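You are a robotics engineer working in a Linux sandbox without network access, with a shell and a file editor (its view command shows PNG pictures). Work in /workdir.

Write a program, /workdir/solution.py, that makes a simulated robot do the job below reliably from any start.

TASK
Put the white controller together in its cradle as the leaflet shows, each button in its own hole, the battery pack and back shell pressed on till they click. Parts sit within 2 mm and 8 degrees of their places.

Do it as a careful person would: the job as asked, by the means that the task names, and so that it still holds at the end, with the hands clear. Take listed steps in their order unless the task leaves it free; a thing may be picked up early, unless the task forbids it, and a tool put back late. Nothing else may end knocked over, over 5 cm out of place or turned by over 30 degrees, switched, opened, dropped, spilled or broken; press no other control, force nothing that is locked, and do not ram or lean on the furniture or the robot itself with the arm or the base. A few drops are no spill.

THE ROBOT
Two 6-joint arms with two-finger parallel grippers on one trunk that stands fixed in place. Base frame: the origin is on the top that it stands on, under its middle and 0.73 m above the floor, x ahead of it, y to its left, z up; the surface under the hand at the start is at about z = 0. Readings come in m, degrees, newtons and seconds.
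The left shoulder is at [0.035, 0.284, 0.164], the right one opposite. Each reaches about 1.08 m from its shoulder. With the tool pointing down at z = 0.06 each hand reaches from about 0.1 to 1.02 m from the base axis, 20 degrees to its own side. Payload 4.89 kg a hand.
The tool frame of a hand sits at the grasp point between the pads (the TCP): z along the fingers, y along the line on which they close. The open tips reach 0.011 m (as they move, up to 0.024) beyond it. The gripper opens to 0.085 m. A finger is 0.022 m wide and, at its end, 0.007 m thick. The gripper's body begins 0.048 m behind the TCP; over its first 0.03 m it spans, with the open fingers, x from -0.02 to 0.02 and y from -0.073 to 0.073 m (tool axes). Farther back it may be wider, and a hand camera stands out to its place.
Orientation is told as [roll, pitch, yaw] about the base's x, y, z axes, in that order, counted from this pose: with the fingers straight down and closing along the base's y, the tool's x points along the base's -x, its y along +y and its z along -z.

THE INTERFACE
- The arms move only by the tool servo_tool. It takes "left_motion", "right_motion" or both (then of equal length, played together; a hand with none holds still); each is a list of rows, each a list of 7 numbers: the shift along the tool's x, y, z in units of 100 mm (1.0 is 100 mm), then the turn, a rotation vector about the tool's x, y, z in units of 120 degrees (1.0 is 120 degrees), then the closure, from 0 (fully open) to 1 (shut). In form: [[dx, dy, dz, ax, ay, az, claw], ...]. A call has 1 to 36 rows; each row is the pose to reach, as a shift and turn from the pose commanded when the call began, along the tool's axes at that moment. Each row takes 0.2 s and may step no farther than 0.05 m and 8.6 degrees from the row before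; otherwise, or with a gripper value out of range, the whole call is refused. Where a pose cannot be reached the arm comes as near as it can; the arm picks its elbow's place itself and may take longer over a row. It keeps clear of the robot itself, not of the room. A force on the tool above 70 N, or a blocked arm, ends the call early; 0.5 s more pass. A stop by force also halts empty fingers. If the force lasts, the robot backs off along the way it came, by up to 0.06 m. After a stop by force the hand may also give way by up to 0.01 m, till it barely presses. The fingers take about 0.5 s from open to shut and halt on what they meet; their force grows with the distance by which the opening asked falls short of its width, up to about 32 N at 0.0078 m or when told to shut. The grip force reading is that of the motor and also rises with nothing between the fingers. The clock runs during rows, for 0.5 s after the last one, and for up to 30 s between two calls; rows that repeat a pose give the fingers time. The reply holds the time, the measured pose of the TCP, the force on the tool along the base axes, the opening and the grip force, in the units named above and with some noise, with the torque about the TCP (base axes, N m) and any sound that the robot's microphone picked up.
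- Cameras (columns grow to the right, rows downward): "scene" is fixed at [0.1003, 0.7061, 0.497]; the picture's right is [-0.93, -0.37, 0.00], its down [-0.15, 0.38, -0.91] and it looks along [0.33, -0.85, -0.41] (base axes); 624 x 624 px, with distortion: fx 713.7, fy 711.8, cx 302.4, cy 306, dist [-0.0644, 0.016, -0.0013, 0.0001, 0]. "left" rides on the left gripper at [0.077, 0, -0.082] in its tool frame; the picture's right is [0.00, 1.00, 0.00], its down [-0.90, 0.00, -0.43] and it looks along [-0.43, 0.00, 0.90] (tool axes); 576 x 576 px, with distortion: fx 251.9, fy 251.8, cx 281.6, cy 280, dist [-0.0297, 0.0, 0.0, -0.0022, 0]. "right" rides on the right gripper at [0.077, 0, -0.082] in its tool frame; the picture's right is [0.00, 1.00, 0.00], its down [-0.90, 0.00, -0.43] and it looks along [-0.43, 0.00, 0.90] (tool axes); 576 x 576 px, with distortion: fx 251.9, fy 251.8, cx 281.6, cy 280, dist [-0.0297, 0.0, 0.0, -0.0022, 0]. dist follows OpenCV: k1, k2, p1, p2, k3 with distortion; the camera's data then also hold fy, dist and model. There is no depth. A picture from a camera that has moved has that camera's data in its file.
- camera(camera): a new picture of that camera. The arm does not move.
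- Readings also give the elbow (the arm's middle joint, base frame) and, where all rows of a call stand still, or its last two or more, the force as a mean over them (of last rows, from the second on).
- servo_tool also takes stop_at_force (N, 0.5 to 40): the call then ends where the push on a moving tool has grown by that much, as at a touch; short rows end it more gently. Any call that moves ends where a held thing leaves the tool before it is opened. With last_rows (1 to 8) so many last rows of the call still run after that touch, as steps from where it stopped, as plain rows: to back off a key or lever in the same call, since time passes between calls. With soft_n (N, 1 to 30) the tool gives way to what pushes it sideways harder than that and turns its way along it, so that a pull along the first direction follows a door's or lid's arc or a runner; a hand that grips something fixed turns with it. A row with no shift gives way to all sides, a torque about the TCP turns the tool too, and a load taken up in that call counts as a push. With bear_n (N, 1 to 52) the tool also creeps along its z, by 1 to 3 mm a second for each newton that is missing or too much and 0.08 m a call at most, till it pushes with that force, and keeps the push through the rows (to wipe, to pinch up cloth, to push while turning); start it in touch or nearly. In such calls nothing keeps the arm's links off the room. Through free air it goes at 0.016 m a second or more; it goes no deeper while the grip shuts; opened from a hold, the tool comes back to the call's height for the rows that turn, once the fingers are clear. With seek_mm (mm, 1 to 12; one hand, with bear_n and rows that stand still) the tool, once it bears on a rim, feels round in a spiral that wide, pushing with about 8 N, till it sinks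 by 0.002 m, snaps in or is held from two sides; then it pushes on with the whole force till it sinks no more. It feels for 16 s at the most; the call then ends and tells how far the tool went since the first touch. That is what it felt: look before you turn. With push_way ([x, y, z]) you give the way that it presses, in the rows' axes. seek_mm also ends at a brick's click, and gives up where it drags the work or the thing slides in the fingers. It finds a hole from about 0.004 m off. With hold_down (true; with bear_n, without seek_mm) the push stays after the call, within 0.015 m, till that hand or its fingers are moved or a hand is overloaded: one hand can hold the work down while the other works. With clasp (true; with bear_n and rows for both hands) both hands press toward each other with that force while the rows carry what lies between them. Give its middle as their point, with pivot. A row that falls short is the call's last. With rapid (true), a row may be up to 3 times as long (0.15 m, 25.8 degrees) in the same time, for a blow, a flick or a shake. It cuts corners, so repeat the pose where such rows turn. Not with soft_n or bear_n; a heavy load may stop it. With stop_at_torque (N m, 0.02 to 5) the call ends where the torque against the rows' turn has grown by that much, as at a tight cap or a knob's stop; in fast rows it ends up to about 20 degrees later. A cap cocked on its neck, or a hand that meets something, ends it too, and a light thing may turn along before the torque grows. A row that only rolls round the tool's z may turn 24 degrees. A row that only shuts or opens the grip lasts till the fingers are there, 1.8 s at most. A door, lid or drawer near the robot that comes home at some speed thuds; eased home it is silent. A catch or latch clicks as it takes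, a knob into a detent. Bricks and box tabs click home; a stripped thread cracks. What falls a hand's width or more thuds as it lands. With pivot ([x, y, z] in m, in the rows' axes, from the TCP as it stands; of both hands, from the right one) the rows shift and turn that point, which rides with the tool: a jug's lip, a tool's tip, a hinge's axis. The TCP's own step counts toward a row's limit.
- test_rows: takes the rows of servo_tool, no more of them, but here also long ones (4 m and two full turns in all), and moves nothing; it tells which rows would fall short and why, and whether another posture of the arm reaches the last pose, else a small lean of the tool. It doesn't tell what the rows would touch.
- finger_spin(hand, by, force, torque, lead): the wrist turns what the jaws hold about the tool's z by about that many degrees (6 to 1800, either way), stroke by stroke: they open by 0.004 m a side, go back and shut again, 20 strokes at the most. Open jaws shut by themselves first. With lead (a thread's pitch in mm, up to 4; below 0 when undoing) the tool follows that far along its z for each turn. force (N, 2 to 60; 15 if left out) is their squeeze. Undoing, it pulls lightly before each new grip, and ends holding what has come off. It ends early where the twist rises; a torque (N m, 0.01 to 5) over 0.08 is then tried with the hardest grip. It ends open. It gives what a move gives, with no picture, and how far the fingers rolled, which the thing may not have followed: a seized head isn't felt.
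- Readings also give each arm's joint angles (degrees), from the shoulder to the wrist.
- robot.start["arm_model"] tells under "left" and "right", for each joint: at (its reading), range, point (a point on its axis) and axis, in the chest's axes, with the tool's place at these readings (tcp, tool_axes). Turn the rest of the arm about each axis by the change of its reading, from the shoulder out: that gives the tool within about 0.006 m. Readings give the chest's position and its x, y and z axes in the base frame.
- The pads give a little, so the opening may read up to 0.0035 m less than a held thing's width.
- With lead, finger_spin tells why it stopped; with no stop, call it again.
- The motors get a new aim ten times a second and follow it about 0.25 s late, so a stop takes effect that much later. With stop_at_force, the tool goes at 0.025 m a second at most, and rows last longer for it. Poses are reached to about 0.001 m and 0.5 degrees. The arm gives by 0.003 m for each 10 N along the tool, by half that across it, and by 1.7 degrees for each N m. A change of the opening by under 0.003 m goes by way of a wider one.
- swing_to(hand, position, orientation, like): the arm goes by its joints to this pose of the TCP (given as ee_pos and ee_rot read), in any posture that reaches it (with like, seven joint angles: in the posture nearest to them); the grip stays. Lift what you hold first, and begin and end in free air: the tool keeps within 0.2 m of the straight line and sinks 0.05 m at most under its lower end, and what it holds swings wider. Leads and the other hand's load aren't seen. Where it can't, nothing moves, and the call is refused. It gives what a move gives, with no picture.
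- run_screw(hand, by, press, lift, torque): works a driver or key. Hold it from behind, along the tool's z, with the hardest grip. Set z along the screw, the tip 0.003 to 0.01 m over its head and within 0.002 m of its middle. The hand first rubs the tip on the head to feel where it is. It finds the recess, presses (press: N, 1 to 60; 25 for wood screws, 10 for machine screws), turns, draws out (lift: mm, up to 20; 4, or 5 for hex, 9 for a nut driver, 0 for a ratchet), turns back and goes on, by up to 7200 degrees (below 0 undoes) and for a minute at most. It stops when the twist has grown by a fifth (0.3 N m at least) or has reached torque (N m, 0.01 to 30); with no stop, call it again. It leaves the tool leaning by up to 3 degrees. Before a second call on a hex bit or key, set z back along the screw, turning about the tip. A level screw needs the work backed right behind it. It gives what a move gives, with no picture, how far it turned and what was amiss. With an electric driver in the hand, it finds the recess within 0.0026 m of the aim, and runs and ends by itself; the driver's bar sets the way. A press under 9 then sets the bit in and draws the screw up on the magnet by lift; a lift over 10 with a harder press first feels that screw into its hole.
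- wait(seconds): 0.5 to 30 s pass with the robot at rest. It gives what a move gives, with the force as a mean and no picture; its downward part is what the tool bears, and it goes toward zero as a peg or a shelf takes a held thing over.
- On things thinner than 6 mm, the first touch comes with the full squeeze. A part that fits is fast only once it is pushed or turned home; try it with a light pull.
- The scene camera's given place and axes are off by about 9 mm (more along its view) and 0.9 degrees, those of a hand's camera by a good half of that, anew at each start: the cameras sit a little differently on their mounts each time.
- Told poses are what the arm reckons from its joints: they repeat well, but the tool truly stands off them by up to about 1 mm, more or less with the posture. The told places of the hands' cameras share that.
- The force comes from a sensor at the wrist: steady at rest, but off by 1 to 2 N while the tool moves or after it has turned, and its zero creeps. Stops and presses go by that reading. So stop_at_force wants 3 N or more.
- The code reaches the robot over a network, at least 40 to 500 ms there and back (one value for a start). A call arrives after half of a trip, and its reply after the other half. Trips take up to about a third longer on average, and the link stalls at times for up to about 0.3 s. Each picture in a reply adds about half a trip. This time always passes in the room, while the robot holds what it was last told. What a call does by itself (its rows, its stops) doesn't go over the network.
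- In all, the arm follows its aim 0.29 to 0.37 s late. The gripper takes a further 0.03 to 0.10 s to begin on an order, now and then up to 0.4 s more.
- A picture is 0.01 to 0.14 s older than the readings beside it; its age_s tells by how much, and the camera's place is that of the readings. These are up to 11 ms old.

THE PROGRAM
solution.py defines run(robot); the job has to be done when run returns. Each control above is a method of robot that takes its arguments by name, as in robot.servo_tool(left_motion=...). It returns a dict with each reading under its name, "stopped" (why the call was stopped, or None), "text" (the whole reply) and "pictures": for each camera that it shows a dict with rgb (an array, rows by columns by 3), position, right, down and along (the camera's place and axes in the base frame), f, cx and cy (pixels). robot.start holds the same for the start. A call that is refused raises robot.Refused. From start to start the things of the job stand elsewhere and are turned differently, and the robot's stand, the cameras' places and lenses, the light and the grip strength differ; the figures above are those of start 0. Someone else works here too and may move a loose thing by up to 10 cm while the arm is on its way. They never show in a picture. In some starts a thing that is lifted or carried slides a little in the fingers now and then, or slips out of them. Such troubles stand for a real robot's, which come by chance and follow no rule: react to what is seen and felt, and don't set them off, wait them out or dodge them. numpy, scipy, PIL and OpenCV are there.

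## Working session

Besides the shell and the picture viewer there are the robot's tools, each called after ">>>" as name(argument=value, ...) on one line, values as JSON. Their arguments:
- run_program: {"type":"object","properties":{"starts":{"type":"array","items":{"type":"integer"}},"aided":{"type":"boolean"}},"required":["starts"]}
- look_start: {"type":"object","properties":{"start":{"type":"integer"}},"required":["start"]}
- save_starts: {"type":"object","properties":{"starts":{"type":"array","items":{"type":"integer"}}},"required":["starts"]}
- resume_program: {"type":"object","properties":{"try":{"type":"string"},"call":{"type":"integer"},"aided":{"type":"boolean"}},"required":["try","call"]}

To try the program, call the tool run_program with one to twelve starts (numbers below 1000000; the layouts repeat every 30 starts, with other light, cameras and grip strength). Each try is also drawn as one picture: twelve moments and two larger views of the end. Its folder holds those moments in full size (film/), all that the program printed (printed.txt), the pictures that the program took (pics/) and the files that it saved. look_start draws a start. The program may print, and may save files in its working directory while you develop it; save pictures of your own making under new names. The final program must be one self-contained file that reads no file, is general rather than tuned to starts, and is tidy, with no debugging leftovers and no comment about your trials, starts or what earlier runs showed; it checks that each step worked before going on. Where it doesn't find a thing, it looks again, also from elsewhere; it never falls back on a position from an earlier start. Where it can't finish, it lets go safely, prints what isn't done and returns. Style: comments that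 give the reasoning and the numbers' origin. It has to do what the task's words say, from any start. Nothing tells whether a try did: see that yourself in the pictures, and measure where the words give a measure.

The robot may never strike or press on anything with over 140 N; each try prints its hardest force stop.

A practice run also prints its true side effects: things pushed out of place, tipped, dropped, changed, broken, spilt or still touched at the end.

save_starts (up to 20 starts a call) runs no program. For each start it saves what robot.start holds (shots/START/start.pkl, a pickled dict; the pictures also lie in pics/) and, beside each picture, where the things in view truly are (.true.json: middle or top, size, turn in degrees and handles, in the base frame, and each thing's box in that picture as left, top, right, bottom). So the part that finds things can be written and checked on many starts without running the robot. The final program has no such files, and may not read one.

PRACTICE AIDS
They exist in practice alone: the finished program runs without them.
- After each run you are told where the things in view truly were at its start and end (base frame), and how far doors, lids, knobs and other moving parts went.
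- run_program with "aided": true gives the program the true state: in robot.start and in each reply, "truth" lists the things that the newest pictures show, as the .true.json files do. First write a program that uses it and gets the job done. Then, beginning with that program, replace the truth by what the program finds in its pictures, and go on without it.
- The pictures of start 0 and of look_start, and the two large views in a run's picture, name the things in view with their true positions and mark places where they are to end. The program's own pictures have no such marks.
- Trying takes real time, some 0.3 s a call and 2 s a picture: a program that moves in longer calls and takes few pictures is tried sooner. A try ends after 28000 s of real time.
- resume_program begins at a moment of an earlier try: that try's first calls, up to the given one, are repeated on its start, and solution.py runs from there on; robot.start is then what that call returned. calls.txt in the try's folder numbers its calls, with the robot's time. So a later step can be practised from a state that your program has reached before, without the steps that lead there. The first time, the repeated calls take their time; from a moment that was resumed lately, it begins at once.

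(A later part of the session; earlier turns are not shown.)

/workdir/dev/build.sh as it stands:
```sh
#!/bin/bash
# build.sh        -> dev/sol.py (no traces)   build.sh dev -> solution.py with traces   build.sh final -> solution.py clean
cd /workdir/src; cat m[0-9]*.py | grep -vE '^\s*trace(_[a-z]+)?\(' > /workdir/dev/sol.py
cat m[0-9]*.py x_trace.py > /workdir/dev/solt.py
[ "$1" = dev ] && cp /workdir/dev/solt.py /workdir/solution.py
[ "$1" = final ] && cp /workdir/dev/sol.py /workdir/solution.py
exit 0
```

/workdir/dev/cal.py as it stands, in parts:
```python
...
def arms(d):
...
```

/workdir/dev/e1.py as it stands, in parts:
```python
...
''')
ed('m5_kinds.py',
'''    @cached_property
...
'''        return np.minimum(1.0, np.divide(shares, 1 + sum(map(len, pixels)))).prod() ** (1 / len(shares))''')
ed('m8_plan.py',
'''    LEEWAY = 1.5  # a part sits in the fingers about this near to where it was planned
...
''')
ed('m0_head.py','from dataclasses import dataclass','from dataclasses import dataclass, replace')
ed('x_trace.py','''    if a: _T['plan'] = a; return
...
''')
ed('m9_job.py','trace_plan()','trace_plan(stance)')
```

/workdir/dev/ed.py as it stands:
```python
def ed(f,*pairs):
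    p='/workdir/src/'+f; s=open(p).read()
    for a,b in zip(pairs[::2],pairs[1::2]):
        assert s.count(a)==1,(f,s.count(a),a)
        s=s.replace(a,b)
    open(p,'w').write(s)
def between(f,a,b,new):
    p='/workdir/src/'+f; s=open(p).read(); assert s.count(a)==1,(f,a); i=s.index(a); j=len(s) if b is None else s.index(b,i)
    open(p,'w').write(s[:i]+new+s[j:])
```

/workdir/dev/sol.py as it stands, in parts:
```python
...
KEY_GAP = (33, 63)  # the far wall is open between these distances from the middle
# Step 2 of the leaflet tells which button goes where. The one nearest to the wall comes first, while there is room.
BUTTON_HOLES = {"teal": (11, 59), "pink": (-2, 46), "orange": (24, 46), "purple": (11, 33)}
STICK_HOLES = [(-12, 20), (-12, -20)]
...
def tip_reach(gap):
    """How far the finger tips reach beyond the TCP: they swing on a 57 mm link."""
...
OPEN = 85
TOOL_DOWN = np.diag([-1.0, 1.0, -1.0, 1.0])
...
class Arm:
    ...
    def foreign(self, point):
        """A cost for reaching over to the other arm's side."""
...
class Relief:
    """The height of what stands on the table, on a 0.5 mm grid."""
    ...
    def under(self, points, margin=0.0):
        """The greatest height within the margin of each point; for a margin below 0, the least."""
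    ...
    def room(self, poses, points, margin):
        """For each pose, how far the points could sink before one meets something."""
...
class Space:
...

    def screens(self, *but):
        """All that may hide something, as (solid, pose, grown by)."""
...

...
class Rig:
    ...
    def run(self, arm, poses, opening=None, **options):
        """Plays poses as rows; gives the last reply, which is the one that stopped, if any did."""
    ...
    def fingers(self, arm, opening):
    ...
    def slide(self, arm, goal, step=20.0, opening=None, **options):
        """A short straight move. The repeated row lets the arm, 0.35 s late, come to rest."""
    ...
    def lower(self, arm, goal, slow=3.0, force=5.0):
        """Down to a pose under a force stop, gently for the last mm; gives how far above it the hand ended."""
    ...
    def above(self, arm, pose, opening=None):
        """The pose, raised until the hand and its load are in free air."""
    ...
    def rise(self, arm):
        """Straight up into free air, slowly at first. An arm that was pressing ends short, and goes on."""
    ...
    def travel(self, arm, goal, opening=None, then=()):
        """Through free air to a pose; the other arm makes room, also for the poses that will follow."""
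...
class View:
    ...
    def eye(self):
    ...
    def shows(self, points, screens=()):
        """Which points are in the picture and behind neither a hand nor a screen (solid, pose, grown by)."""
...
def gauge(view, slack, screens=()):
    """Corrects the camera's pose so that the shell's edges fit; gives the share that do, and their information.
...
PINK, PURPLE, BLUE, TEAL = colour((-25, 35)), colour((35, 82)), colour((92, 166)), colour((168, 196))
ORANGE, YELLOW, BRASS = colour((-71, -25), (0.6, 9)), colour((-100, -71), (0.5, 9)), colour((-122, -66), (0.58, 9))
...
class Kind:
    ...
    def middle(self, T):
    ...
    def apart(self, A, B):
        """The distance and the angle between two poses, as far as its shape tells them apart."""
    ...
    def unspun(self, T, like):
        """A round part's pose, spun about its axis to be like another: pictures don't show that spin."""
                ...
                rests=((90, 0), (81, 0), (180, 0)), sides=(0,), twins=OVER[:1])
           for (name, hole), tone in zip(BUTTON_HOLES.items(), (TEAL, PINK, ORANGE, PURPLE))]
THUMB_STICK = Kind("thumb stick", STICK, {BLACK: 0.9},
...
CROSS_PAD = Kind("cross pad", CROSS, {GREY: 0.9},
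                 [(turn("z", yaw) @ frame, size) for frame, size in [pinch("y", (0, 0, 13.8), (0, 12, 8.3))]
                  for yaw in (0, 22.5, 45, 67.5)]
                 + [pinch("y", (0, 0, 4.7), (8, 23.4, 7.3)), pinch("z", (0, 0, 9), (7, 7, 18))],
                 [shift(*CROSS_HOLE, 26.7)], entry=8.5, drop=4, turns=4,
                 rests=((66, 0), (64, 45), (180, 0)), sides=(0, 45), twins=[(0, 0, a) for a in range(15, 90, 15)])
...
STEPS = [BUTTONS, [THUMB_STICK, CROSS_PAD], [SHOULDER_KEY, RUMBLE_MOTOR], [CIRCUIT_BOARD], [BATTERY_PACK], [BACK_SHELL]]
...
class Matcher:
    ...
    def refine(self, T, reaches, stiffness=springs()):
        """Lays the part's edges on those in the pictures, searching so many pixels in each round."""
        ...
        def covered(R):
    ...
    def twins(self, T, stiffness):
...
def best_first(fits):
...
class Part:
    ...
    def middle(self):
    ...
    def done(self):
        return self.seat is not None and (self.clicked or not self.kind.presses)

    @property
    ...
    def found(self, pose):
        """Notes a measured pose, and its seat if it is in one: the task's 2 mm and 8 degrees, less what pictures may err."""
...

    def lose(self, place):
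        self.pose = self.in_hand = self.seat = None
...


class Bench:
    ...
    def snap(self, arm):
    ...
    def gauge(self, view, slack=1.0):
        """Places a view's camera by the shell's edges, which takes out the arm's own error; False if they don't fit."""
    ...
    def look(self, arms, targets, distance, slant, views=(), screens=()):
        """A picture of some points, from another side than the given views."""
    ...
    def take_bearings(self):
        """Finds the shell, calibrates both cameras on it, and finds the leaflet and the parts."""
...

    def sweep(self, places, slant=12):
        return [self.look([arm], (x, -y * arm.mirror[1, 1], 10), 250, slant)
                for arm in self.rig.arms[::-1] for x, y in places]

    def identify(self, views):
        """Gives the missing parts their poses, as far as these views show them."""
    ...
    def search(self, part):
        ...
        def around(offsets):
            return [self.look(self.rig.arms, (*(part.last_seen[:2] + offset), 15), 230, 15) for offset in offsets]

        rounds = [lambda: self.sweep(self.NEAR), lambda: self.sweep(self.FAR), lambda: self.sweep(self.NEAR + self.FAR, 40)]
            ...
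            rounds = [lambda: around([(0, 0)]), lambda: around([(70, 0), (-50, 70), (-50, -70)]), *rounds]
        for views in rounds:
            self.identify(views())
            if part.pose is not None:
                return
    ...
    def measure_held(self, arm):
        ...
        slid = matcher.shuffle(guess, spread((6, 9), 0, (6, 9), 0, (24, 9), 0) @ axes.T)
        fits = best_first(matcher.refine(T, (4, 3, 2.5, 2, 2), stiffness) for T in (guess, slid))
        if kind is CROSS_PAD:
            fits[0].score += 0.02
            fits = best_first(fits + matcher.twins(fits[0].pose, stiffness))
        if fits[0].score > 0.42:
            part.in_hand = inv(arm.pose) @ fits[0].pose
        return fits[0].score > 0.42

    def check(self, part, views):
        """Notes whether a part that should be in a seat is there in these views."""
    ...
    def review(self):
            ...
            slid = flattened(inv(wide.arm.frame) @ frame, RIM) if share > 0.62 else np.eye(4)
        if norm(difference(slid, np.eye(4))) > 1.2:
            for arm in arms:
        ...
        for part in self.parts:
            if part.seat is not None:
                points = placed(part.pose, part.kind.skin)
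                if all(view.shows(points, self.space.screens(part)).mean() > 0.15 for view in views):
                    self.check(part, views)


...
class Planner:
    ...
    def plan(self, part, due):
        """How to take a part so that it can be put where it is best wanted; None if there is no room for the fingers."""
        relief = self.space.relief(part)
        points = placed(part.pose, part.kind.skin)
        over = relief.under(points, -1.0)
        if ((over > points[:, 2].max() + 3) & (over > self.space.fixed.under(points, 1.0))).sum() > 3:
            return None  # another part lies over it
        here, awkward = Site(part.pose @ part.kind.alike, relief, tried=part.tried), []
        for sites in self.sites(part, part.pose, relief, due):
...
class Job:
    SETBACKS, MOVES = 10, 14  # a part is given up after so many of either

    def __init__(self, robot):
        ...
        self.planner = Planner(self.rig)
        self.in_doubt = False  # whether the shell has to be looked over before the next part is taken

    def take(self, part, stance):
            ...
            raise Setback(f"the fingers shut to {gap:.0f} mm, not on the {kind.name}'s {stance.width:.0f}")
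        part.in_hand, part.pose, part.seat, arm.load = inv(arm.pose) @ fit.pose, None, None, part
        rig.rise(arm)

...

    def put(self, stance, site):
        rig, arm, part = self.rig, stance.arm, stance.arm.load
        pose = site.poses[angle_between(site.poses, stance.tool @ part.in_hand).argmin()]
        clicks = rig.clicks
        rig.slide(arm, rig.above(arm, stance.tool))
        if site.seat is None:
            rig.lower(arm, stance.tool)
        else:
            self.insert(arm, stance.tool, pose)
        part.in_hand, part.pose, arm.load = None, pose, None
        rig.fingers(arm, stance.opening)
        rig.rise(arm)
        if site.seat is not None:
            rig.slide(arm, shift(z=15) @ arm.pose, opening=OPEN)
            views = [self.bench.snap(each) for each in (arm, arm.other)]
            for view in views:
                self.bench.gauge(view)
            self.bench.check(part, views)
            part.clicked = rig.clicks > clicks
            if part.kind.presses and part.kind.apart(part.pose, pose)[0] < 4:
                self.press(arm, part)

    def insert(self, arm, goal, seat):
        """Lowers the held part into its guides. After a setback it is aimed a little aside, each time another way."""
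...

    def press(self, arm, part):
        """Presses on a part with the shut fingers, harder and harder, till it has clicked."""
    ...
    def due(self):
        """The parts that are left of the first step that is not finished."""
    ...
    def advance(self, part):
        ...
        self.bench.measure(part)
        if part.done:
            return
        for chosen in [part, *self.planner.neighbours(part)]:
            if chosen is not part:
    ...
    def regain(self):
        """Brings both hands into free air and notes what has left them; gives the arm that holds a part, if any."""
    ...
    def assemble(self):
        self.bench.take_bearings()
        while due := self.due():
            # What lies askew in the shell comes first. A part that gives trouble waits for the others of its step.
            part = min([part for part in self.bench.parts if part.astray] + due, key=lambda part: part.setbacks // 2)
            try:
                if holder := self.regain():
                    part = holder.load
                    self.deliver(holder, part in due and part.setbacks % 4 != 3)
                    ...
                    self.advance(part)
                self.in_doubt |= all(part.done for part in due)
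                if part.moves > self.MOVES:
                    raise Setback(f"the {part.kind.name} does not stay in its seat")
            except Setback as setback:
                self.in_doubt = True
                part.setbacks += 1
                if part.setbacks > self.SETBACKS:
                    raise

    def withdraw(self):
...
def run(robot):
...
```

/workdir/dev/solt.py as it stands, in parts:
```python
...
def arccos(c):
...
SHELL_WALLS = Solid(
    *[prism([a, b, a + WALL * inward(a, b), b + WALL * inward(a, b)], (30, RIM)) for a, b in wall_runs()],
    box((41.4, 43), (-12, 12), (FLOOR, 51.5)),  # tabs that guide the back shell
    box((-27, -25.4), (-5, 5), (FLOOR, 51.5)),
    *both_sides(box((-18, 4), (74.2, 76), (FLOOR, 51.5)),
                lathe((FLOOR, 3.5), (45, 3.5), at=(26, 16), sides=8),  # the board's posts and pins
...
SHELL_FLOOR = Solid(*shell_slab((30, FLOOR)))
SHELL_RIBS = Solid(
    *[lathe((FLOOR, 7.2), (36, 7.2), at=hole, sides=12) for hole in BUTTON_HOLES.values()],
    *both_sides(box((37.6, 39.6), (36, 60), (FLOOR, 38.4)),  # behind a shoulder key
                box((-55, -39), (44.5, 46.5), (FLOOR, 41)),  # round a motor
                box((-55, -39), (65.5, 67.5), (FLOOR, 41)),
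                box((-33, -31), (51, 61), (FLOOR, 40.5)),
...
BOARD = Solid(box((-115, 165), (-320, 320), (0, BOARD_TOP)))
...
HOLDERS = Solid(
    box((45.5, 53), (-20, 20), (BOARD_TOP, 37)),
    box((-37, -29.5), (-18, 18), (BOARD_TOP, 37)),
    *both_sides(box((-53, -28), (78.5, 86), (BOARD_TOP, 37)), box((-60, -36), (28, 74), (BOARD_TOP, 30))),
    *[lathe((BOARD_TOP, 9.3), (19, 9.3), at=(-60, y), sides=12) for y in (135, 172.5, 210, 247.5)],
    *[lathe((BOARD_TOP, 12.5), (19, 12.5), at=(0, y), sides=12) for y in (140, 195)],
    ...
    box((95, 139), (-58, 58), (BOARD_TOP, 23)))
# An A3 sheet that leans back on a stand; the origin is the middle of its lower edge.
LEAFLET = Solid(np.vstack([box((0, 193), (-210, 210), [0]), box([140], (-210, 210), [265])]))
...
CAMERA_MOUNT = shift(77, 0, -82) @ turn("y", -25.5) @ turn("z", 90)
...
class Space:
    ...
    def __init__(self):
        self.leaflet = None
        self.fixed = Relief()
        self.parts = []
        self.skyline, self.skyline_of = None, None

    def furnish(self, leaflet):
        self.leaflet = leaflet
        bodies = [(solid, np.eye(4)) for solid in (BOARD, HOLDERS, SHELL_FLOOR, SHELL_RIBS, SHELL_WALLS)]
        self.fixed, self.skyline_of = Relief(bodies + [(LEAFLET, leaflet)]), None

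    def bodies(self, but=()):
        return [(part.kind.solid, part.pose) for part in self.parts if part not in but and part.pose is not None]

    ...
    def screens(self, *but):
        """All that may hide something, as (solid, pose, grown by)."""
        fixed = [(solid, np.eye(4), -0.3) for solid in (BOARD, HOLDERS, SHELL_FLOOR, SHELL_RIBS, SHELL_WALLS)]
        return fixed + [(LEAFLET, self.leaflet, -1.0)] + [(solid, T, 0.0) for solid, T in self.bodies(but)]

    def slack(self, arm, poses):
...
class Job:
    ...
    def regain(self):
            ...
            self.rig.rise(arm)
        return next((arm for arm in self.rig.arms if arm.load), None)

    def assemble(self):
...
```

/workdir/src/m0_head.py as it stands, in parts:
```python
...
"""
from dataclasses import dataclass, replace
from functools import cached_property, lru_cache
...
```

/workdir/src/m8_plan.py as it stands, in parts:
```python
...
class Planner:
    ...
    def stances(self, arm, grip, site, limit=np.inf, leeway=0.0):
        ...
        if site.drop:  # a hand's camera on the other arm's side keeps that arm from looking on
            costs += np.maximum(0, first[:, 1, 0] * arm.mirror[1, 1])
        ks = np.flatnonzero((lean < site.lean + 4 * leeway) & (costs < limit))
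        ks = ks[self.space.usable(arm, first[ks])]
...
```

```bash
cd /workdir/dev && cat > e2.py <<'E'
from ed import *
ed('m1_shapes.py','''"orange": (24, 46), "purple": (11, 33)}''','''"purple": (11, 33), "orange": (24, 46)}''',
'''The one nearest to the wall comes first, while there is room.''','''This order leaves the fingers the most room.''')
ed('m5_kinds.py','(TEAL, PINK, ORANGE, PURPLE)','(TEAL, PINK, PURPLE, ORANGE)')
ed('m7_bench.py',
'''        return self.seat is not None and (self.clicked or not self.kind.presses)
''','''        return self.clicked if self.kind.presses else self.seat is not None
''',
'''    def lose(self, place):''','''    def latch(self):
        self.found(self.kind.seats[0])
        self.clicked = True

    def lose(self, place):''',
'''    def sweep(self, places, slant=12):
        return [self.look([arm], (x, -y * arm.mirror[1, 1], 10), 250, slant)
                for arm in self.rig.arms[::-1] for x, y in places]
''','''    def survey(self, arms, places, slant=12):
        """Wide pictures of those of the places that a camera gets to."""
        views = []
        for place in places:
            with suppress(Setback):
                views.append(self.look(arms, (*place, 10), 245, slant))
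        return views

    def sweep(self, places, slant=12):
        return [view for arm in self.rig.arms[::-1]
                for view in self.survey([arm], np.multiply(places, (1, -arm.mirror[1, 1])), slant)]
''',
'''            return [self.look(self.rig.arms, (*(part.last_seen[:2] + offset), 15), 230, 15) for offset in offsets]
''','''            return self.survey(self.rig.arms, part.last_seen[:2] + offsets)
''',
'''        for views in rounds:
            self.identify(views())
''','''        for pictures in rounds:
            if views := pictures():
                self.identify(views)
''',
'''        fits = best_first(matcher.refine(T, (4, 3, 2.5, 2, 2), stiffness) for T in (guess, slid))
        if kind is CROSS_PAD:
            fits[0].score += 0.02
            fits = best_first(fits + matcher.twins(fits[0].pose, stiffness))
''','''        fits = [matcher.refine(T, (4, 3, 2.5, 2, 2), stiffness) for T in (guess, slid)]
        fits[0].score += 0.04  # mostly it has not slid
        if kind is CROSS_PAD:
            fits += matcher.twins(best_first(fits)[0].pose, stiffness)
        fits = best_first(fits)
''',
'''        if fits[0].score > 0.42:
            part.in_hand = inv(arm.pose) @ fits[0].pose
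        return fits[0].score > 0.42
''','''        if fits[0].score < 0.45:
            return False
        part.in_hand = inv(arm.pose) @ kind.unspun(fits[0].pose, guess)
        # One camera alone can tell that a part has not slid, but not how far it has.
        return fits[0].doubt < 0.6 or kind.apart(fits[0].pose, guess)[0] < 2.5
''',
'''        if norm(difference(slid, np.eye(4))) > 1.2:''','''        if norm(difference(slid, np.eye(4))) > 2.0:  # more than the arm errs''',
'''            if part.seat is not None:
                points = placed(part.pose, part.kind.skin)
                if all(view.shows(points, self.space.screens(part)).mean() > 0.15 for view in views):
                    self.check(part, views)
''','''            if part.seat is not None and not part.clicked and not self.space.covered(part):
                points = placed(part.pose, part.kind.skin)
                if all(view.shows(points, self.space.screens(part)).mean() > 0.15 for view in views):
                    self.check(part, views)
''')
ed('m0_head.py','from dataclasses','from contextlib import suppress\nfrom dataclasses')
ed('m2_kin.py','''    def screens(self, *but):''','''    def covered(self, part):
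        """Whether another part lies over this one."""
        points = placed(part.pose, part.kind.skin)
        over = self.relief(part).under(points, -1.0)
        own = Relief([(part.kind.solid, part.pose)], self.fixed).under(points, 1.0)
        return (over > own + 1).sum() > 3

    def screens(self, *but):''')
ed('m8_plan.py','''        relief = self.space.relief(part)
        points = placed(part.pose, part.kind.skin)
        over = relief.under(points, -1.0)
        if ((over > points[:, 2].max() + 3) & (over > self.space.fixed.under(points, 1.0))).sum() > 3:
            return None  # another part lies over it
''','''        if self.space.covered(part):
            return None
        relief = self.space.relief(part)
''')
ed('m9_job.py',
'''    SETBACKS, MOVES = 10, 14  # a part is given up after so many of either
''','''    SETBACKS, MOVES = 12, 14  # a part is given up after so many of either
    TIME = 4000.0  # seconds; four times what the job takes
''',
'''        part.in_hand, part.pose, part.seat, arm.load = inv(arm.pose) @ fit.pose, None, None, part
''','''        miss = point_of(inv(arm.pose), kind.middle(fit.pose)) - point_of(inv(stance.tool), part.middle)
        part.in_hand = shift(miss[0], 0, miss[2]) @ inv(stance.tool) @ part.pose  # the pads centre it
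        part.pose, part.seat, arm.load = None, None, part
''')
between('m9_job.py','    def put(self','    def insert','''    def put(self, stance, site):
        rig, arm, part = self.rig, stance.arm, stance.arm.load
        pose = site.poses[angle_between(site.poses, stance.tool @ part.in_hand).argmin()]
        clicks = rig.clicks
        rig.slide(arm, rig.above(arm, stance.tool))
        if site.seat is None:
            rig.lower(arm, stance.tool)
        else:
            self.insert(arm, stance.tool, pose)
        part.in_hand, part.pose, arm.load = None, pose, None
        rig.fingers(arm, stance.opening)
        rig.rise(arm)
        if site.seat is not None:
            rig.slide(arm, shift(z=15) @ arm.pose, opening=OPEN)
            views = [self.bench.snap(each) for each in (arm, arm.other)]
            self.bench.check(part, [view for view in views if self.bench.gauge(view)] or views)
            if part.kind.presses and rig.clicks > clicks:
                part.latch()
            # A step is looked over before the next one covers it.
            self.in_doubt |= not any(part.kind in step and other.kind in step for step in STEPS for other in self.due())

''')
between('m9_job.py','    def press(self','    def due','''    def press(self, part):
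        """Presses on a part with the shut fingers, on one spot after another, till it clicks; False if it doesn't."""
        rig, clicks = self.rig, self.rig.clicks
        arm = min(rig.arms, key=lambda arm: norm(arm.pose[:2, 3]))
        for force, spot in product((12, 30), part.kind.presses):
            tool = shift(*point_of(part.pose, spot)) @ TOOL_DOWN @ shift(z=-tip_reach(0))
            if rig.travel(arm, rig.above(arm, tool, 0), 0, [tool]):
                rig.lower(arm, tool, 4.0, 4.0)
                rig.run(arm, [arm.pose] * 6, bear_n=force)
                trace('press', spot, force, arm.force, arm.pose[2, 3] - tool[2, 3], rig.clicks - clicks)
                rig.rise(arm)
            if rig.clicks > clicks:
                part.latch()
                return True
        return False

''')
ed('m9_job.py','''        if part.done:
            return
''','''        distance, angle = part.kind.apart(part.pose, part.kind.seats[0])
        if part.done or (distance < 3.5 and angle < 6 and self.press(part)):
            return
''',
'''                arm.load = None
            self.rig.rise(arm)
''','''                arm.load = None
                self.rig.fingers(arm, 10)
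            self.rig.rise(arm)
''',
'''        self.bench.take_bearings()
        while due := self.due():
''','''        try:
            self.bench.take_bearings()
        except Setback:
            self.bench.take_bearings()
        while due := self.due():
''',
'''            try:
                if holder := self.regain():''','''            doubted = self.in_doubt
            try:
                if holder := self.regain():''',
'''                    self.in_doubt = False
                    trace('=== review')''','''                    self.in_doubt = False
                    trace('=== review')''',
'''                self.in_doubt |= all(part.done for part in due)
''','',
'''                self.in_doubt = True
                part.setbacks += 1
                if part.setbacks > self.SETBACKS:
                    raise
''','''                self.in_doubt |= not doubted
                part.setbacks += 1
                if part.setbacks > self.SETBACKS:
                    raise
            if self.rig.time > self.TIME and self.due():
                raise Setback("it takes too long")
''')
ed('x_trace.py','''    try:
        skip''','''    Job.TIME = 1700
    try:
        skip''')
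E
python e2.py && ./build.sh dev && grep -n "def take_bearings" -A14 sol.py | head -20
```

```text
1586:    def take_bearings(self):
1587-        """Finds the shell, calibrates both cameras on it, and finds the leaflet and the parts."""
1588-        rig = self.rig
1589-        for arm in rig.arms:
1590-            rig.slide(arm, shift(z=max(0, 340 - arm.pose[2, 3])) @ arm.pose, 40)  # above the 265 mm leaflet
1591-        for aside, lean in ((210, 10), (150, 20), (280, 20), (210, 0)):
1592-            for arm in rig.arms:
1593-                rig.travel(arm, arm.mirror @ shift(300, -aside, 340) @ arm.mirror @ turn("y", lean) @ TOOL_DOWN)
1594-                rig.slide(arm, shift(z=-70) @ arm.pose, 40)
1595-            first = [self.snap(arm) for arm in rig.arms]
1596-            share, frame = max(map(spot_shell, first), key=lambda found: found[0])
1597-            if share > 0.62:  # 0.8 of the edges fit on the shell, 0.4 on anything else
1598-                break
1599-        else:
1600-            raise Setback("the front shell is not to be seen")
```

```bash
cd /workdir/dev && cat > e3.py <<'E'
from ed import *
ed('m7_bench.py','''  # above the 265 mm leaflet
''','''  # above the 265 mm leaflet
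            arm.frame, arm.mount = np.eye(4), CAMERA_MOUNT
        self.space.furnish(None)
''')
ed('m2_kin.py','''        self.leaflet = None
        self.fixed = Relief()
        self.parts = []
        self.skyline, self.skyline_of = None, None

    def furnish(self, leaflet):
        self.leaflet = leaflet
        bodies = [(solid, np.eye(4)) for solid in (BOARD, HOLDERS, SHELL_FLOOR, SHELL_RIBS, SHELL_WALLS)]
        self.fixed, self.skyline_of = Relief(bodies + [(LEAFLET, leaflet)]), None
''','''        self.parts = []
        self.furnish(None)

    def furnish(self, leaflet):
        """Sets up what is fixed, given the leaflet's pose; with None, nothing of it has been found yet."""
        self.leaflet = leaflet
        self.fixtures = [] if leaflet is None else [(LEAFLET, leaflet), *((solid, np.eye(4)) for solid in FIXED)]
        self.fixed = Relief(self.fixtures)
        self.skyline = self.skyline_of = None
''','''        fixed = [(solid, np.eye(4), -0.3) for solid in (BOARD, HOLDERS, SHELL_FLOOR, SHELL_RIBS, SHELL_WALLS)]
        return fixed + [(LEAFLET, self.leaflet, -1.0)] + [(solid, T, 0.0) for solid, T in self.bodies(but)]
''','''        return [(*fixture, -0.4) for fixture in self.fixtures] + [(*body, 0.0) for body in self.bodies(but)]
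''')
ed('m1_shapes.py','''# An A3 sheet''','''FIXED = (BOARD, HOLDERS, SHELL_FLOOR, SHELL_RIBS, SHELL_WALLS)
# An A3 sheet''')
ed('m8_plan.py','''        if self.space.covered(part):''','''        if self.space.covered(part) and part.setbacks < 3:''')
ed('m9_job.py','''        distance, angle = part.kind.apart(part.pose, part.kind.seats[0])
        if part.done or (distance < 3.5 and angle < 6 and self.press(part)):
''','''        seat = part.kind.seats[0]
        in_guides = norm((part.pose - seat)[:2, 3]) < 1.8 and part.kind.apart(part.pose, seat)[1] < 8
        if part.done or (in_guides and self.press(part)):
''','''        return next((arm for arm in self.rig.arms if arm.load), None)
''','''        for part in [part for part in self.bench.parts if part.clicked][self.rig.clicks:]:  # its catch popped open
            part.clicked = False
        return next((arm for arm in self.rig.arms if arm.load), None)
''')
E
python e3.py && ./build.sh dev && cat > t23.py <<'E'
from st import *
import solt
run='014_start8'; R=records(run)
for n,r in enumerate(R[20:45],20):
    job=state(run,r); p=job.bench.parts[0]
    if p.pose is not None and abs(p.middle[1]+171)<3 and abs(p.pose[2,2])<.1: break
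p.last_seen=p.middle; t=time.time(); s=job.planner.plan(p,True); print(n,s.arm.side,s.cost,arccos(-s.tool[2,2]),time.time()-t)
p.in_hand=inv(s.tool)@p.pose; s.arm.load=p; s.arm.told=s.arm.frame@shift(z=40)@s.tool; s.arm.gap=s.width; pose=p.pose; p.pose=None
for sites in job.planner.sites(p,pose,job.space.relief(),True):
    st,site=job.planner.best_put(s.arm,sites); print([len(x.poses) for x in sites],st.cost,time.time()-t)
    if st.arm: break
p.found(st.tool@p.in_hand); s.arm.load=None; print(p.pose[:3,2],p.middle)
s=job.planner.plan(p,True); print(s.arm.side,s.cost,arccos(-s.tool[2,2]),time.time()-t)
E
python t23.py
```

```text
29 right 0.6563569021547546 8.537736462515939e-07 5.062466621398926
[24] inf 5.068784952163696
[24, 24] inf 5.079751968383789
[240, 144] 1.1389366165747588 5.394014835357666
[ 0.5  -0.87  0.  ] [ -2.   252.    20.23]
left 6.882779602660179 44.99999999999998 8.222898483276367
```

```bash
cd /workdir/dev && python - <<'E'
from ed import *
ed('m8_plan.py','''            costs += np.maximum(0, first[:, 1, 0] * arm.mirror[1, 1])
''','''            costs += np.maximum(0, first[:, 1, 0] * arm.mirror[1, 1]) + 0.5 * arm.foreign(site.poses[0, :3, 3])
''')
E
./build.sh dev; python t23.py | tail -2
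```

```text
[ 0.87 -0.5   0.  ] [ -70.   -228.     20.23]
right 6.056180655818659 44.999999999999986 7.279460191726685
```

>>> run_program(starts=[2,3,4,5,10,11,12,13,16,18], aided=true)

```text
start 2: the simulator could not run this start; take another

start 3: the simulator could not run this start; take another

start 4: the program ran to its end; ended at 1037 s after 515 calls; force stops 0; side effects: none; picture: runs/015_start4/film.png
truly, at the start (base frame, m): orange button middle [0.479, 0.321, 0.023], turned -150.0 degrees; teal button middle [0.323, 0.316, 0.023], turned 132.0 degrees; purple button middle [0.184, 0.381, 0.009], turned -112.0 degrees; pink button middle [0.188, 0.161, 0.009], turned -63.0 degrees; thumb stick middle [0.202, 0.014, 0.014], turned -10.0 degrees; thumb stick middle [0.195, 0.104, 0.014], turned 115.0 degrees; cross pad middle [0.202, 0.235, 0.014], turned 87.0 degrees; rumble motor middle [0.511, 0.124, 0.009], turned -8.0 degrees; rumble motor middle [0.433, 0.354, 0.023], turned -3.0 degrees; shoulder key middle [0.487, -0.086, 0.02], turned -2.0 degrees; shoulder key middle [0.239, 0.011, 0.02], turned 68.0 degrees; circuit board middle [0.447, 0.085, 0.029], turned -90.0 degrees; battery pack middle [0.492, -0.031, 0.019], turned 130.0 degrees; back shell middle [0.225, -0.258, 0.021], turned 162.0 degrees; controller leaflet middle [0.63, 0.085, 0.133], turned -90.0 degrees; front shell middle [0.316, 0.085, 0.041], turned -90.0 degrees
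truly, at the end (base frame, m): back shell middle [0.317, 0.086, 0.058], turned -90.0 degrees; front shell middle [0.317, 0.086, 0.041], turned -89.0 degrees; green work board middle [0.355, 0.085, 0.019], turned -90.0 degrees; controller leaflet middle [0.63, 0.085, 0.133], turned -90.0 degrees
The controller is put together.

start 5: the program ran to its end; ended at 1238 s after 523 calls; force stops 0; side effects: none; picture: runs/015_start5/film.png
truly, at the start (base frame, m): orange button middle [0.321, 0.346, 0.023], turned 5.0 degrees; teal button middle [0.377, 0.136, 0.023], turned -107.0 degrees; purple button middle [0.366, 0.352, 0.023], turned 148.0 degrees; pink button middle [0.338, 0.18, 0.023], turned 30.0 degrees; thumb stick middle [0.237, 0.221, 0.028], turned 88.0 degrees; thumb stick middle [0.461, 0.263, 0.011], turned 102.0 degrees; cross pad middle [0.167, 0.245, 0.023], turned -3.0 degrees; rumble motor middle [0.125, 0.143, 0.009], turned -167.0 degrees; shoulder key middle [0.175, 0.076, 0.02], turned 169.0 degrees; shoulder key middle [0.128, -0.119, 0.006], turned -4.0 degrees; circuit board middle [0.397, 0.035, 0.029], turned -90.0 degrees; battery pack middle [0.301, -0.3, 0.014], turned 118.0 degrees; back shell middle [0.332, -0.17, 0.026], turned -90.0 degrees; controller leaflet middle [0.58, 0.035, 0.133], turned -90.0 degrees; green work board middle [0.305, 0.035, 0.019], turned -90.0 degrees; front shell middle [0.267, 0.035, 0.041], turned -90.0 degrees
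truly, at the end (base frame, m): shoulder key middle [0.324, 0.083, 0.039], turned -89.0 degrees; shoulder key middle [0.325, -0.012, 0.039], turned -89.0 degrees; back shell middle [0.267, 0.035, 0.058], turned -90.0 degrees; front shell middle [0.267, 0.035, 0.041], turned -89.0 degrees; green work board middle [0.305, 0.035, 0.019], turned -90.0 degrees; controller leaflet middle [0.58, 0.035, 0.133], turned -90.0 degrees
The controller is put together.

start 10: the simulator could not run this start; take another

start 11: the program did not end by itself; ended at 58 s after 42 calls; force stops 0; side effects: none; picture: runs/015_start11/film.png
truly, at the start (base frame, m): orange button middle [0.201, 0.304, 0.009], turned 119.0 degrees; teal button middle [0.236, -0.017, 0.023], turned 35.0 degrees; purple button middle [0.363, 0.186, 0.023], turned 81.0 degrees; pink button middle [0.207, 0.165, 0.009], turned 138.0 degrees; thumb stick middle [0.492, 0.132, 0.028], turned 109.0 degrees; thumb stick middle [0.328, 0.333, 0.014], turned 70.0 degrees; cross pad middle [0.245, 0.114, 0.023], turned 134.0 degrees; rumble motor middle [0.241, 0.292, 0.023], turned -17.0 degrees; rumble motor middle [0.191, -0.015, 0.009], turned 167.0 degrees; shoulder key middle [0.223, -0.281, 0.02], turned 106.0 degrees; shoulder key middle [0.205, -0.103, 0.004], turned -77.0 degrees; circuit board middle [0.447, -0.015, 0.029], turned -90.0 degrees; battery pack middle [0.412, -0.139, 0.019], turned -52.0 degrees; back shell middle [0.402, -0.274, 0.026], turned -110.0 degrees; controller leaflet middle [0.63, -0.015, 0.133], turned -90.0 degrees; front shell middle [0.316, -0.015, 0.041], turned -90.0 degrees
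truly, at the end (base frame, m): orange button middle [0.201, 0.304, 0.009], turned 119.0 degrees; teal button middle [0.236, -0.017, 0.023], turned 35.0 degrees; purple button middle [0.363, 0.186, 0.023], turned 81.0 degrees; pink button middle [0.207, 0.165, 0.009], turned 138.0 degrees; thumb stick middle [0.492, 0.132, 0.028], turned 109.0 degrees; thumb stick middle [0.328, 0.333, 0.014], turned 70.0 degrees; cross pad middle [0.245, 0.114, 0.023], turned 134.0 degrees; rumble motor middle [0.241, 0.292, 0.023], turned -17.0 degrees; rumble motor middle [0.191, -0.015, 0.009], turned 167.0 degrees; shoulder key middle [0.223, -0.281, 0.02], turned 106.0 degrees; shoulder key middle [0.205, -0.103, 0.004], turned -77.0 degrees; circuit board middle [0.447, -0.015, 0.029], turned -90.0 degrees; battery pack middle [0.412, -0.139, 0.019], turned -52.0 degrees; back shell middle [0.402, -0.274, 0.026], turned -110.0 degrees; front shell middle [0.316, -0.015, 0.041], turned -90.0 degrees; green work board middle [0.355, -0.015, 0.019], turned -90.0 degrees

start 12: the program ran to its end; ended at 1154 s after 535 calls; force stops 0; side effects: none; picture: runs/015_start12/film.png
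truly, at the start (base frame, m): orange button middle [0.221, 0.23, 0.023], turned 144.0 degrees; teal button middle [0.103, 0.185, 0.009], turned 143.0 degrees; purple button middle [0.413, -0.018, 0.006], turned -83.0 degrees; pink button middle [0.19, -0.133, 0.023], turned 134.0 degrees; thumb stick middle [0.266, 0.294, 0.028], turned 165.0 degrees; thumb stick middle [0.33, 0.09, 0.028], turned -23.0 degrees; cross pad middle [0.165, 0.257, 0.023], turned 69.0 degrees; rumble motor middle [0.423, 0.13, 0.009], turned -179.0 degrees; rumble motor middle [0.305, -0.13, 0.023], turned -45.0 degrees; shoulder key middle [0.393, -0.204, 0.02], turned 143.0 degrees; shoulder key middle [0.132, 0.02, 0.02], turned -13.0 degrees; circuit board middle [0.347, -0.015, 0.029], turned -90.0 degrees; battery pack middle [0.199, -0.312, 0.019], turned -95.0 degrees; back shell middle [0.316, -0.309, 0.026], turned -7.0 degrees; controller leaflet middle [0.53, -0.015, 0.133], turned -90.0 degrees; green work board middle [0.255, -0.015, 0.019], turned -90.0 degrees
truly, at the end (base frame, m): thumb stick middle [0.218, -0.035, 0.031], turned 21.0 degrees; thumb stick middle [0.219, 0.005, 0.031], turned -90.0 degrees; rumble motor middle [0.184, 0.041, 0.042], turned 90.0 degrees; rumble motor middle [0.184, -0.071, 0.041], turned -90.0 degrees; shoulder key middle [0.276, 0.033, 0.039], turned -90.0 degrees; circuit board middle [0.236, -0.014, 0.051], turned -90.0 degrees; battery pack middle [0.23, -0.015, 0.052], turned -89.0 degrees; back shell middle [0.263, -0.131, 0.043], turned -61.0 degrees; front shell middle [0.217, -0.015, 0.041], turned -90.0 degrees; controller leaflet middle [0.53, -0.015, 0.133], turned -90.0 degrees; green work board middle [0.255, -0.015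, 0.019], turned -90.0 degrees
Stopped: no camera can be brought to look at (22, -178).
Not in place: back shell

start 13: the program ran to its end; ended at 1841 s after 949 calls; force stops 0; side effects: none; picture: runs/015_start13/film.png
truly, at the start (base frame, m): orange button middle [0.474, 0.17, 0.023], turned -159.0 degrees; teal button middle [0.322, 0.323, 0.009], turned 35.0 degrees; purple button middle [0.506, 0.163, 0.009], turned -19.0 degrees; pink button middle [0.196, 0.237, 0.009], turned 51.0 degrees; thumb stick middle [0.206, -0.071, 0.014], turned 139.0 degrees; thumb stick middle [0.193, 0.147, 0.014], turned -53.0 degrees; cross pad middle [0.377, 0.325, 0.009], turned -154.0 degrees; rumble motor middle [0.454, 0.267, 0.023], turned 133.0 degrees; rumble motor middle [0.257, 0.325, 0.009], turned 143.0 degrees; shoulder key middle [0.266, -0.028, 0.02], turned 75.0 degrees; shoulder key middle [0.174, 0.026, 0.004], turned -116.0 degrees; circuit board middle [0.447, -0.015, 0.029], turned -90.0 degrees; battery pack middle [0.231, -0.168, 0.019], turned -93.0 degrees; back shell middle [0.375, -0.2, 0.026], turned 89.0 degrees; controller leaflet middle [0.63, -0.015, 0.133], turned -90.0 degrees; front shell middle [0.316, -0.015, 0.041], turned -90.0 degrees
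truly, at the end (base frame, m): thumb stick middle [0.319, 0.006, 0.031], turned -111.0 degrees; thumb stick middle [0.318, -0.035, 0.031], turned -154.0 degrees; cross pad middle [0.341, -0.061, 0.036], turned 180.0 degrees; rumble motor middle [0.283, 0.041, 0.041], turned 90.0 degrees; rumble motor middle [0.283, -0.07, 0.041], turned 90.0 degrees; shoulder key middle [0.375, 0.033, 0.039], turned -90.0 degrees; shoulder key middle [0.375, -0.063, 0.039], turned -91.0 degrees; circuit board middle [0.335, -0.015, 0.051], turned -91.0 degrees; battery pack middle [0.231, -0.168, 0.019], turned -93.0 degrees; back shell middle [0.376, -0.2, 0.026], turned 89.0 degrees; front shell middle [0.317, -0.015, 0.041], turned -90.0 degrees; green work board middle [0.355, -0.015, 0.019], turned -90.0 degrees; controller leaflet middle [0.63, -0.015, 0.133], turned -90.0 degrees
Stopped: it takes too long.
Not in place: teal button, pink button, purple button, orange button, thumb stick, thumb stick, cross pad, shoulder key, battery pack, back shell

start 16: the program ran to its end; ended at 1212 s after 485 calls; force stops 0; side effects: none; picture: runs/015_start16/film.png
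truly, at the start (base frame, m): orange button middle [0.191, -0.088, 0.009], turned -30.0 degrees; teal button middle [0.288, 0.272, 0.023], turned -153.0 degrees; purple button middle [0.172, -0.183, 0.009], turned 1.0 degrees; pink button middle [0.225, 0.181, 0.023], turned 25.0 degrees; thumb stick middle [0.199, 0.124, 0.011], turned -79.0 degrees; thumb stick middle [0.36, 0.222, 0.028], turned 94.0 degrees; cross pad middle [0.481, 0.186, 0.023], turned 121.0 degrees; rumble motor middle [0.47, 0.235, 0.023], turned -96.0 degrees; rumble motor middle [0.303, 0.32, 0.009], turned -177.0 degrees; shoulder key middle [0.282, -0.106, 0.02], turned -177.0 degrees; shoulder key middle [0.2, -0.278, 0.014], turned -19.0 degrees; circuit board middle [0.447, -0.015, 0.029], turned -90.0 degrees; battery pack middle [0.281, -0.161, 0.019], turned -158.0 degrees; back shell middle [0.433, -0.224, 0.026], turned 4.0 degrees; controller leaflet middle [0.63, -0.015, 0.133], turned -90.0 degrees; front shell middle [0.316, -0.015, 0.041], turned -90.0 degrees
truly, at the end (base frame, m): shoulder key middle [0.375, -0.062, 0.039], turned -91.0 degrees; shoulder key middle [0.375, 0.033, 0.039], turned -90.0 degrees; back shell middle [0.317, -0.014, 0.058], turned -90.0 degrees; green work board middle [0.355, -0.015, 0.019], turned -90.0 degrees; front shell middle [0.317, -0.014, 0.041], turned -90.0 degrees; controller leaflet middle [0.63, -0.015, 0.133], turned -90.0 degrees
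The controller is put together.

start 18: the simulator could not run this start; take another
```

```bash
cd /workdir && tail -3 runs/015_start11/printed.txt; cat > dev/sm.sh <<'E'
#!/bin/bash
# sm.sh 015 : setbacks and the sequence of advances of each start of a run
for d in /workdir/runs/$1_start*; do [ -f $d/log.txt ] || continue; echo "## $(basename $d)"; awk '/=== advance/{t=$1+0; printf "%s%d ", substr($(NF-1),1,4),t} /SETBACK|SLID|Error|PEAK/{if(c[substr($0,12,45)]++<2){s=$0; sub(/\/ *[0-9]+ /," ",s); printf "\n   %s\n", substr(s,1,130)}} / press /{printf "[press] "} END{print ""}' $d/log.txt | grep -v '^ *$'; done
E
chmod +x dev/sm.sh; dev/sm.sh 015
```

```text
## 015_start10
teal73 pink122 purp205 oran270 oran336 oran387 
## 015_start11
## 015_start12
teal67 pink149 purp257 purp302 purp361 oran409 thum498 thum547 cros593 shou660 shou710 rumb756 rumb794 circ851 batt905 back974 
    999 !!! SETBACK the back shell has left the fingers
shou1005 
   1013 !!! SETBACK the shoulder key is not where it was seen
rumb1025 shou1037 back1052 
   1052 !!! SETBACK no camera can be brought to look at (22, -178)
back1065 
   1065 !!! SETBACK no camera can be brought to look at (22, -178)
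back1072 back1080 back1088 back1095 back1103 back1111 back1119 back1128 back1136 back1144 
## 015_start13
teal67 pink131 purp225 oran276 
    297 !!! SETBACK the fingers shut to 0 mm, not on the orange button's 12
oran310 thum362 thum408 cros486 shou579 shou621 shou674 shou739 rumb792 rumb832 circ897 
    921 !!! SETBACK the circuit board has left the fingers
teal936 
    946 !!! SETBACK the teal button is not where it was seen
pink956 
    970 !!! SETBACK the pink button is not where it was seen
purp981 
    993 !!! SETBACK the purple button is not where it was seen
oran1003 
   1016 !!! SETBACK the orange button is not where it was seen
thum1026 
   1042 !!! SETBACK the thumb stick is not where it was seen
thum1055 
   1073 !!! SETBACK the thumb stick is not where it was seen
cros1086 
   1099 !!! SETBACK the cross pad is not where it was seen
teal1110 
   1285 !!! SETBACK the teal button is nowhere to be seen
circ1294 pink1304 
   1468 !!! SETBACK the pink button is nowhere to be seen
purp1484 
   1638 !!! SETBACK the purple button is nowhere to be seen
teal1652 
   1652 !!! SETBACK no camera can be brought to look at (8, 56)
teal1663 
   1663 !!! SETBACK no camera can be brought to look at (8, 56)
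pink1674 
   1831 !!! SETBACK the pink button is nowhere to be seen
## 015_start16
teal78 pink139 purp227 oran289 thum353 thum408 thum488 cros547 shou626 
    661 !!! SETBACK there is no free way to the shoulder key
shou672 
    705 !!! SETBACK there is no free way to the shoulder key
shou716 rumb765 rumb816 rumb880 shou897 circ994 batt1053 batt1104 [press] back1129 back1180 [press] 
## 015_start18
teal71 pink127 
## 015_start2
teal83 pink200 purp261 oran319 thum387 thum440 
## 015_start3
teal64 pink111 purp219 oran272 thum324 thum372 
## 015_start4
teal96 pink145 purp244 oran298 thum359 thum404 cros477 
    508 !!! SETBACK there is no free way to the cross pad
cros519 cros569 shou621 shou674 rumb717 rumb754 circ809 batt856 back911 back1008 [press] 
## 015_start5
teal77 pink146 purp214 oran269 thum336 thum387 thum465 thum541 cros595 shou653 
    674 !!! SETBACK the shoulder key no longer lies as it did
shou680 
    691 !!! SETBACK the shoulder key is not where it was seen
oran704 shou717 rumb781 rumb852 shou913 circ993 batt1061 shou1126 shou1139 back1156 back1208 [press] 
```

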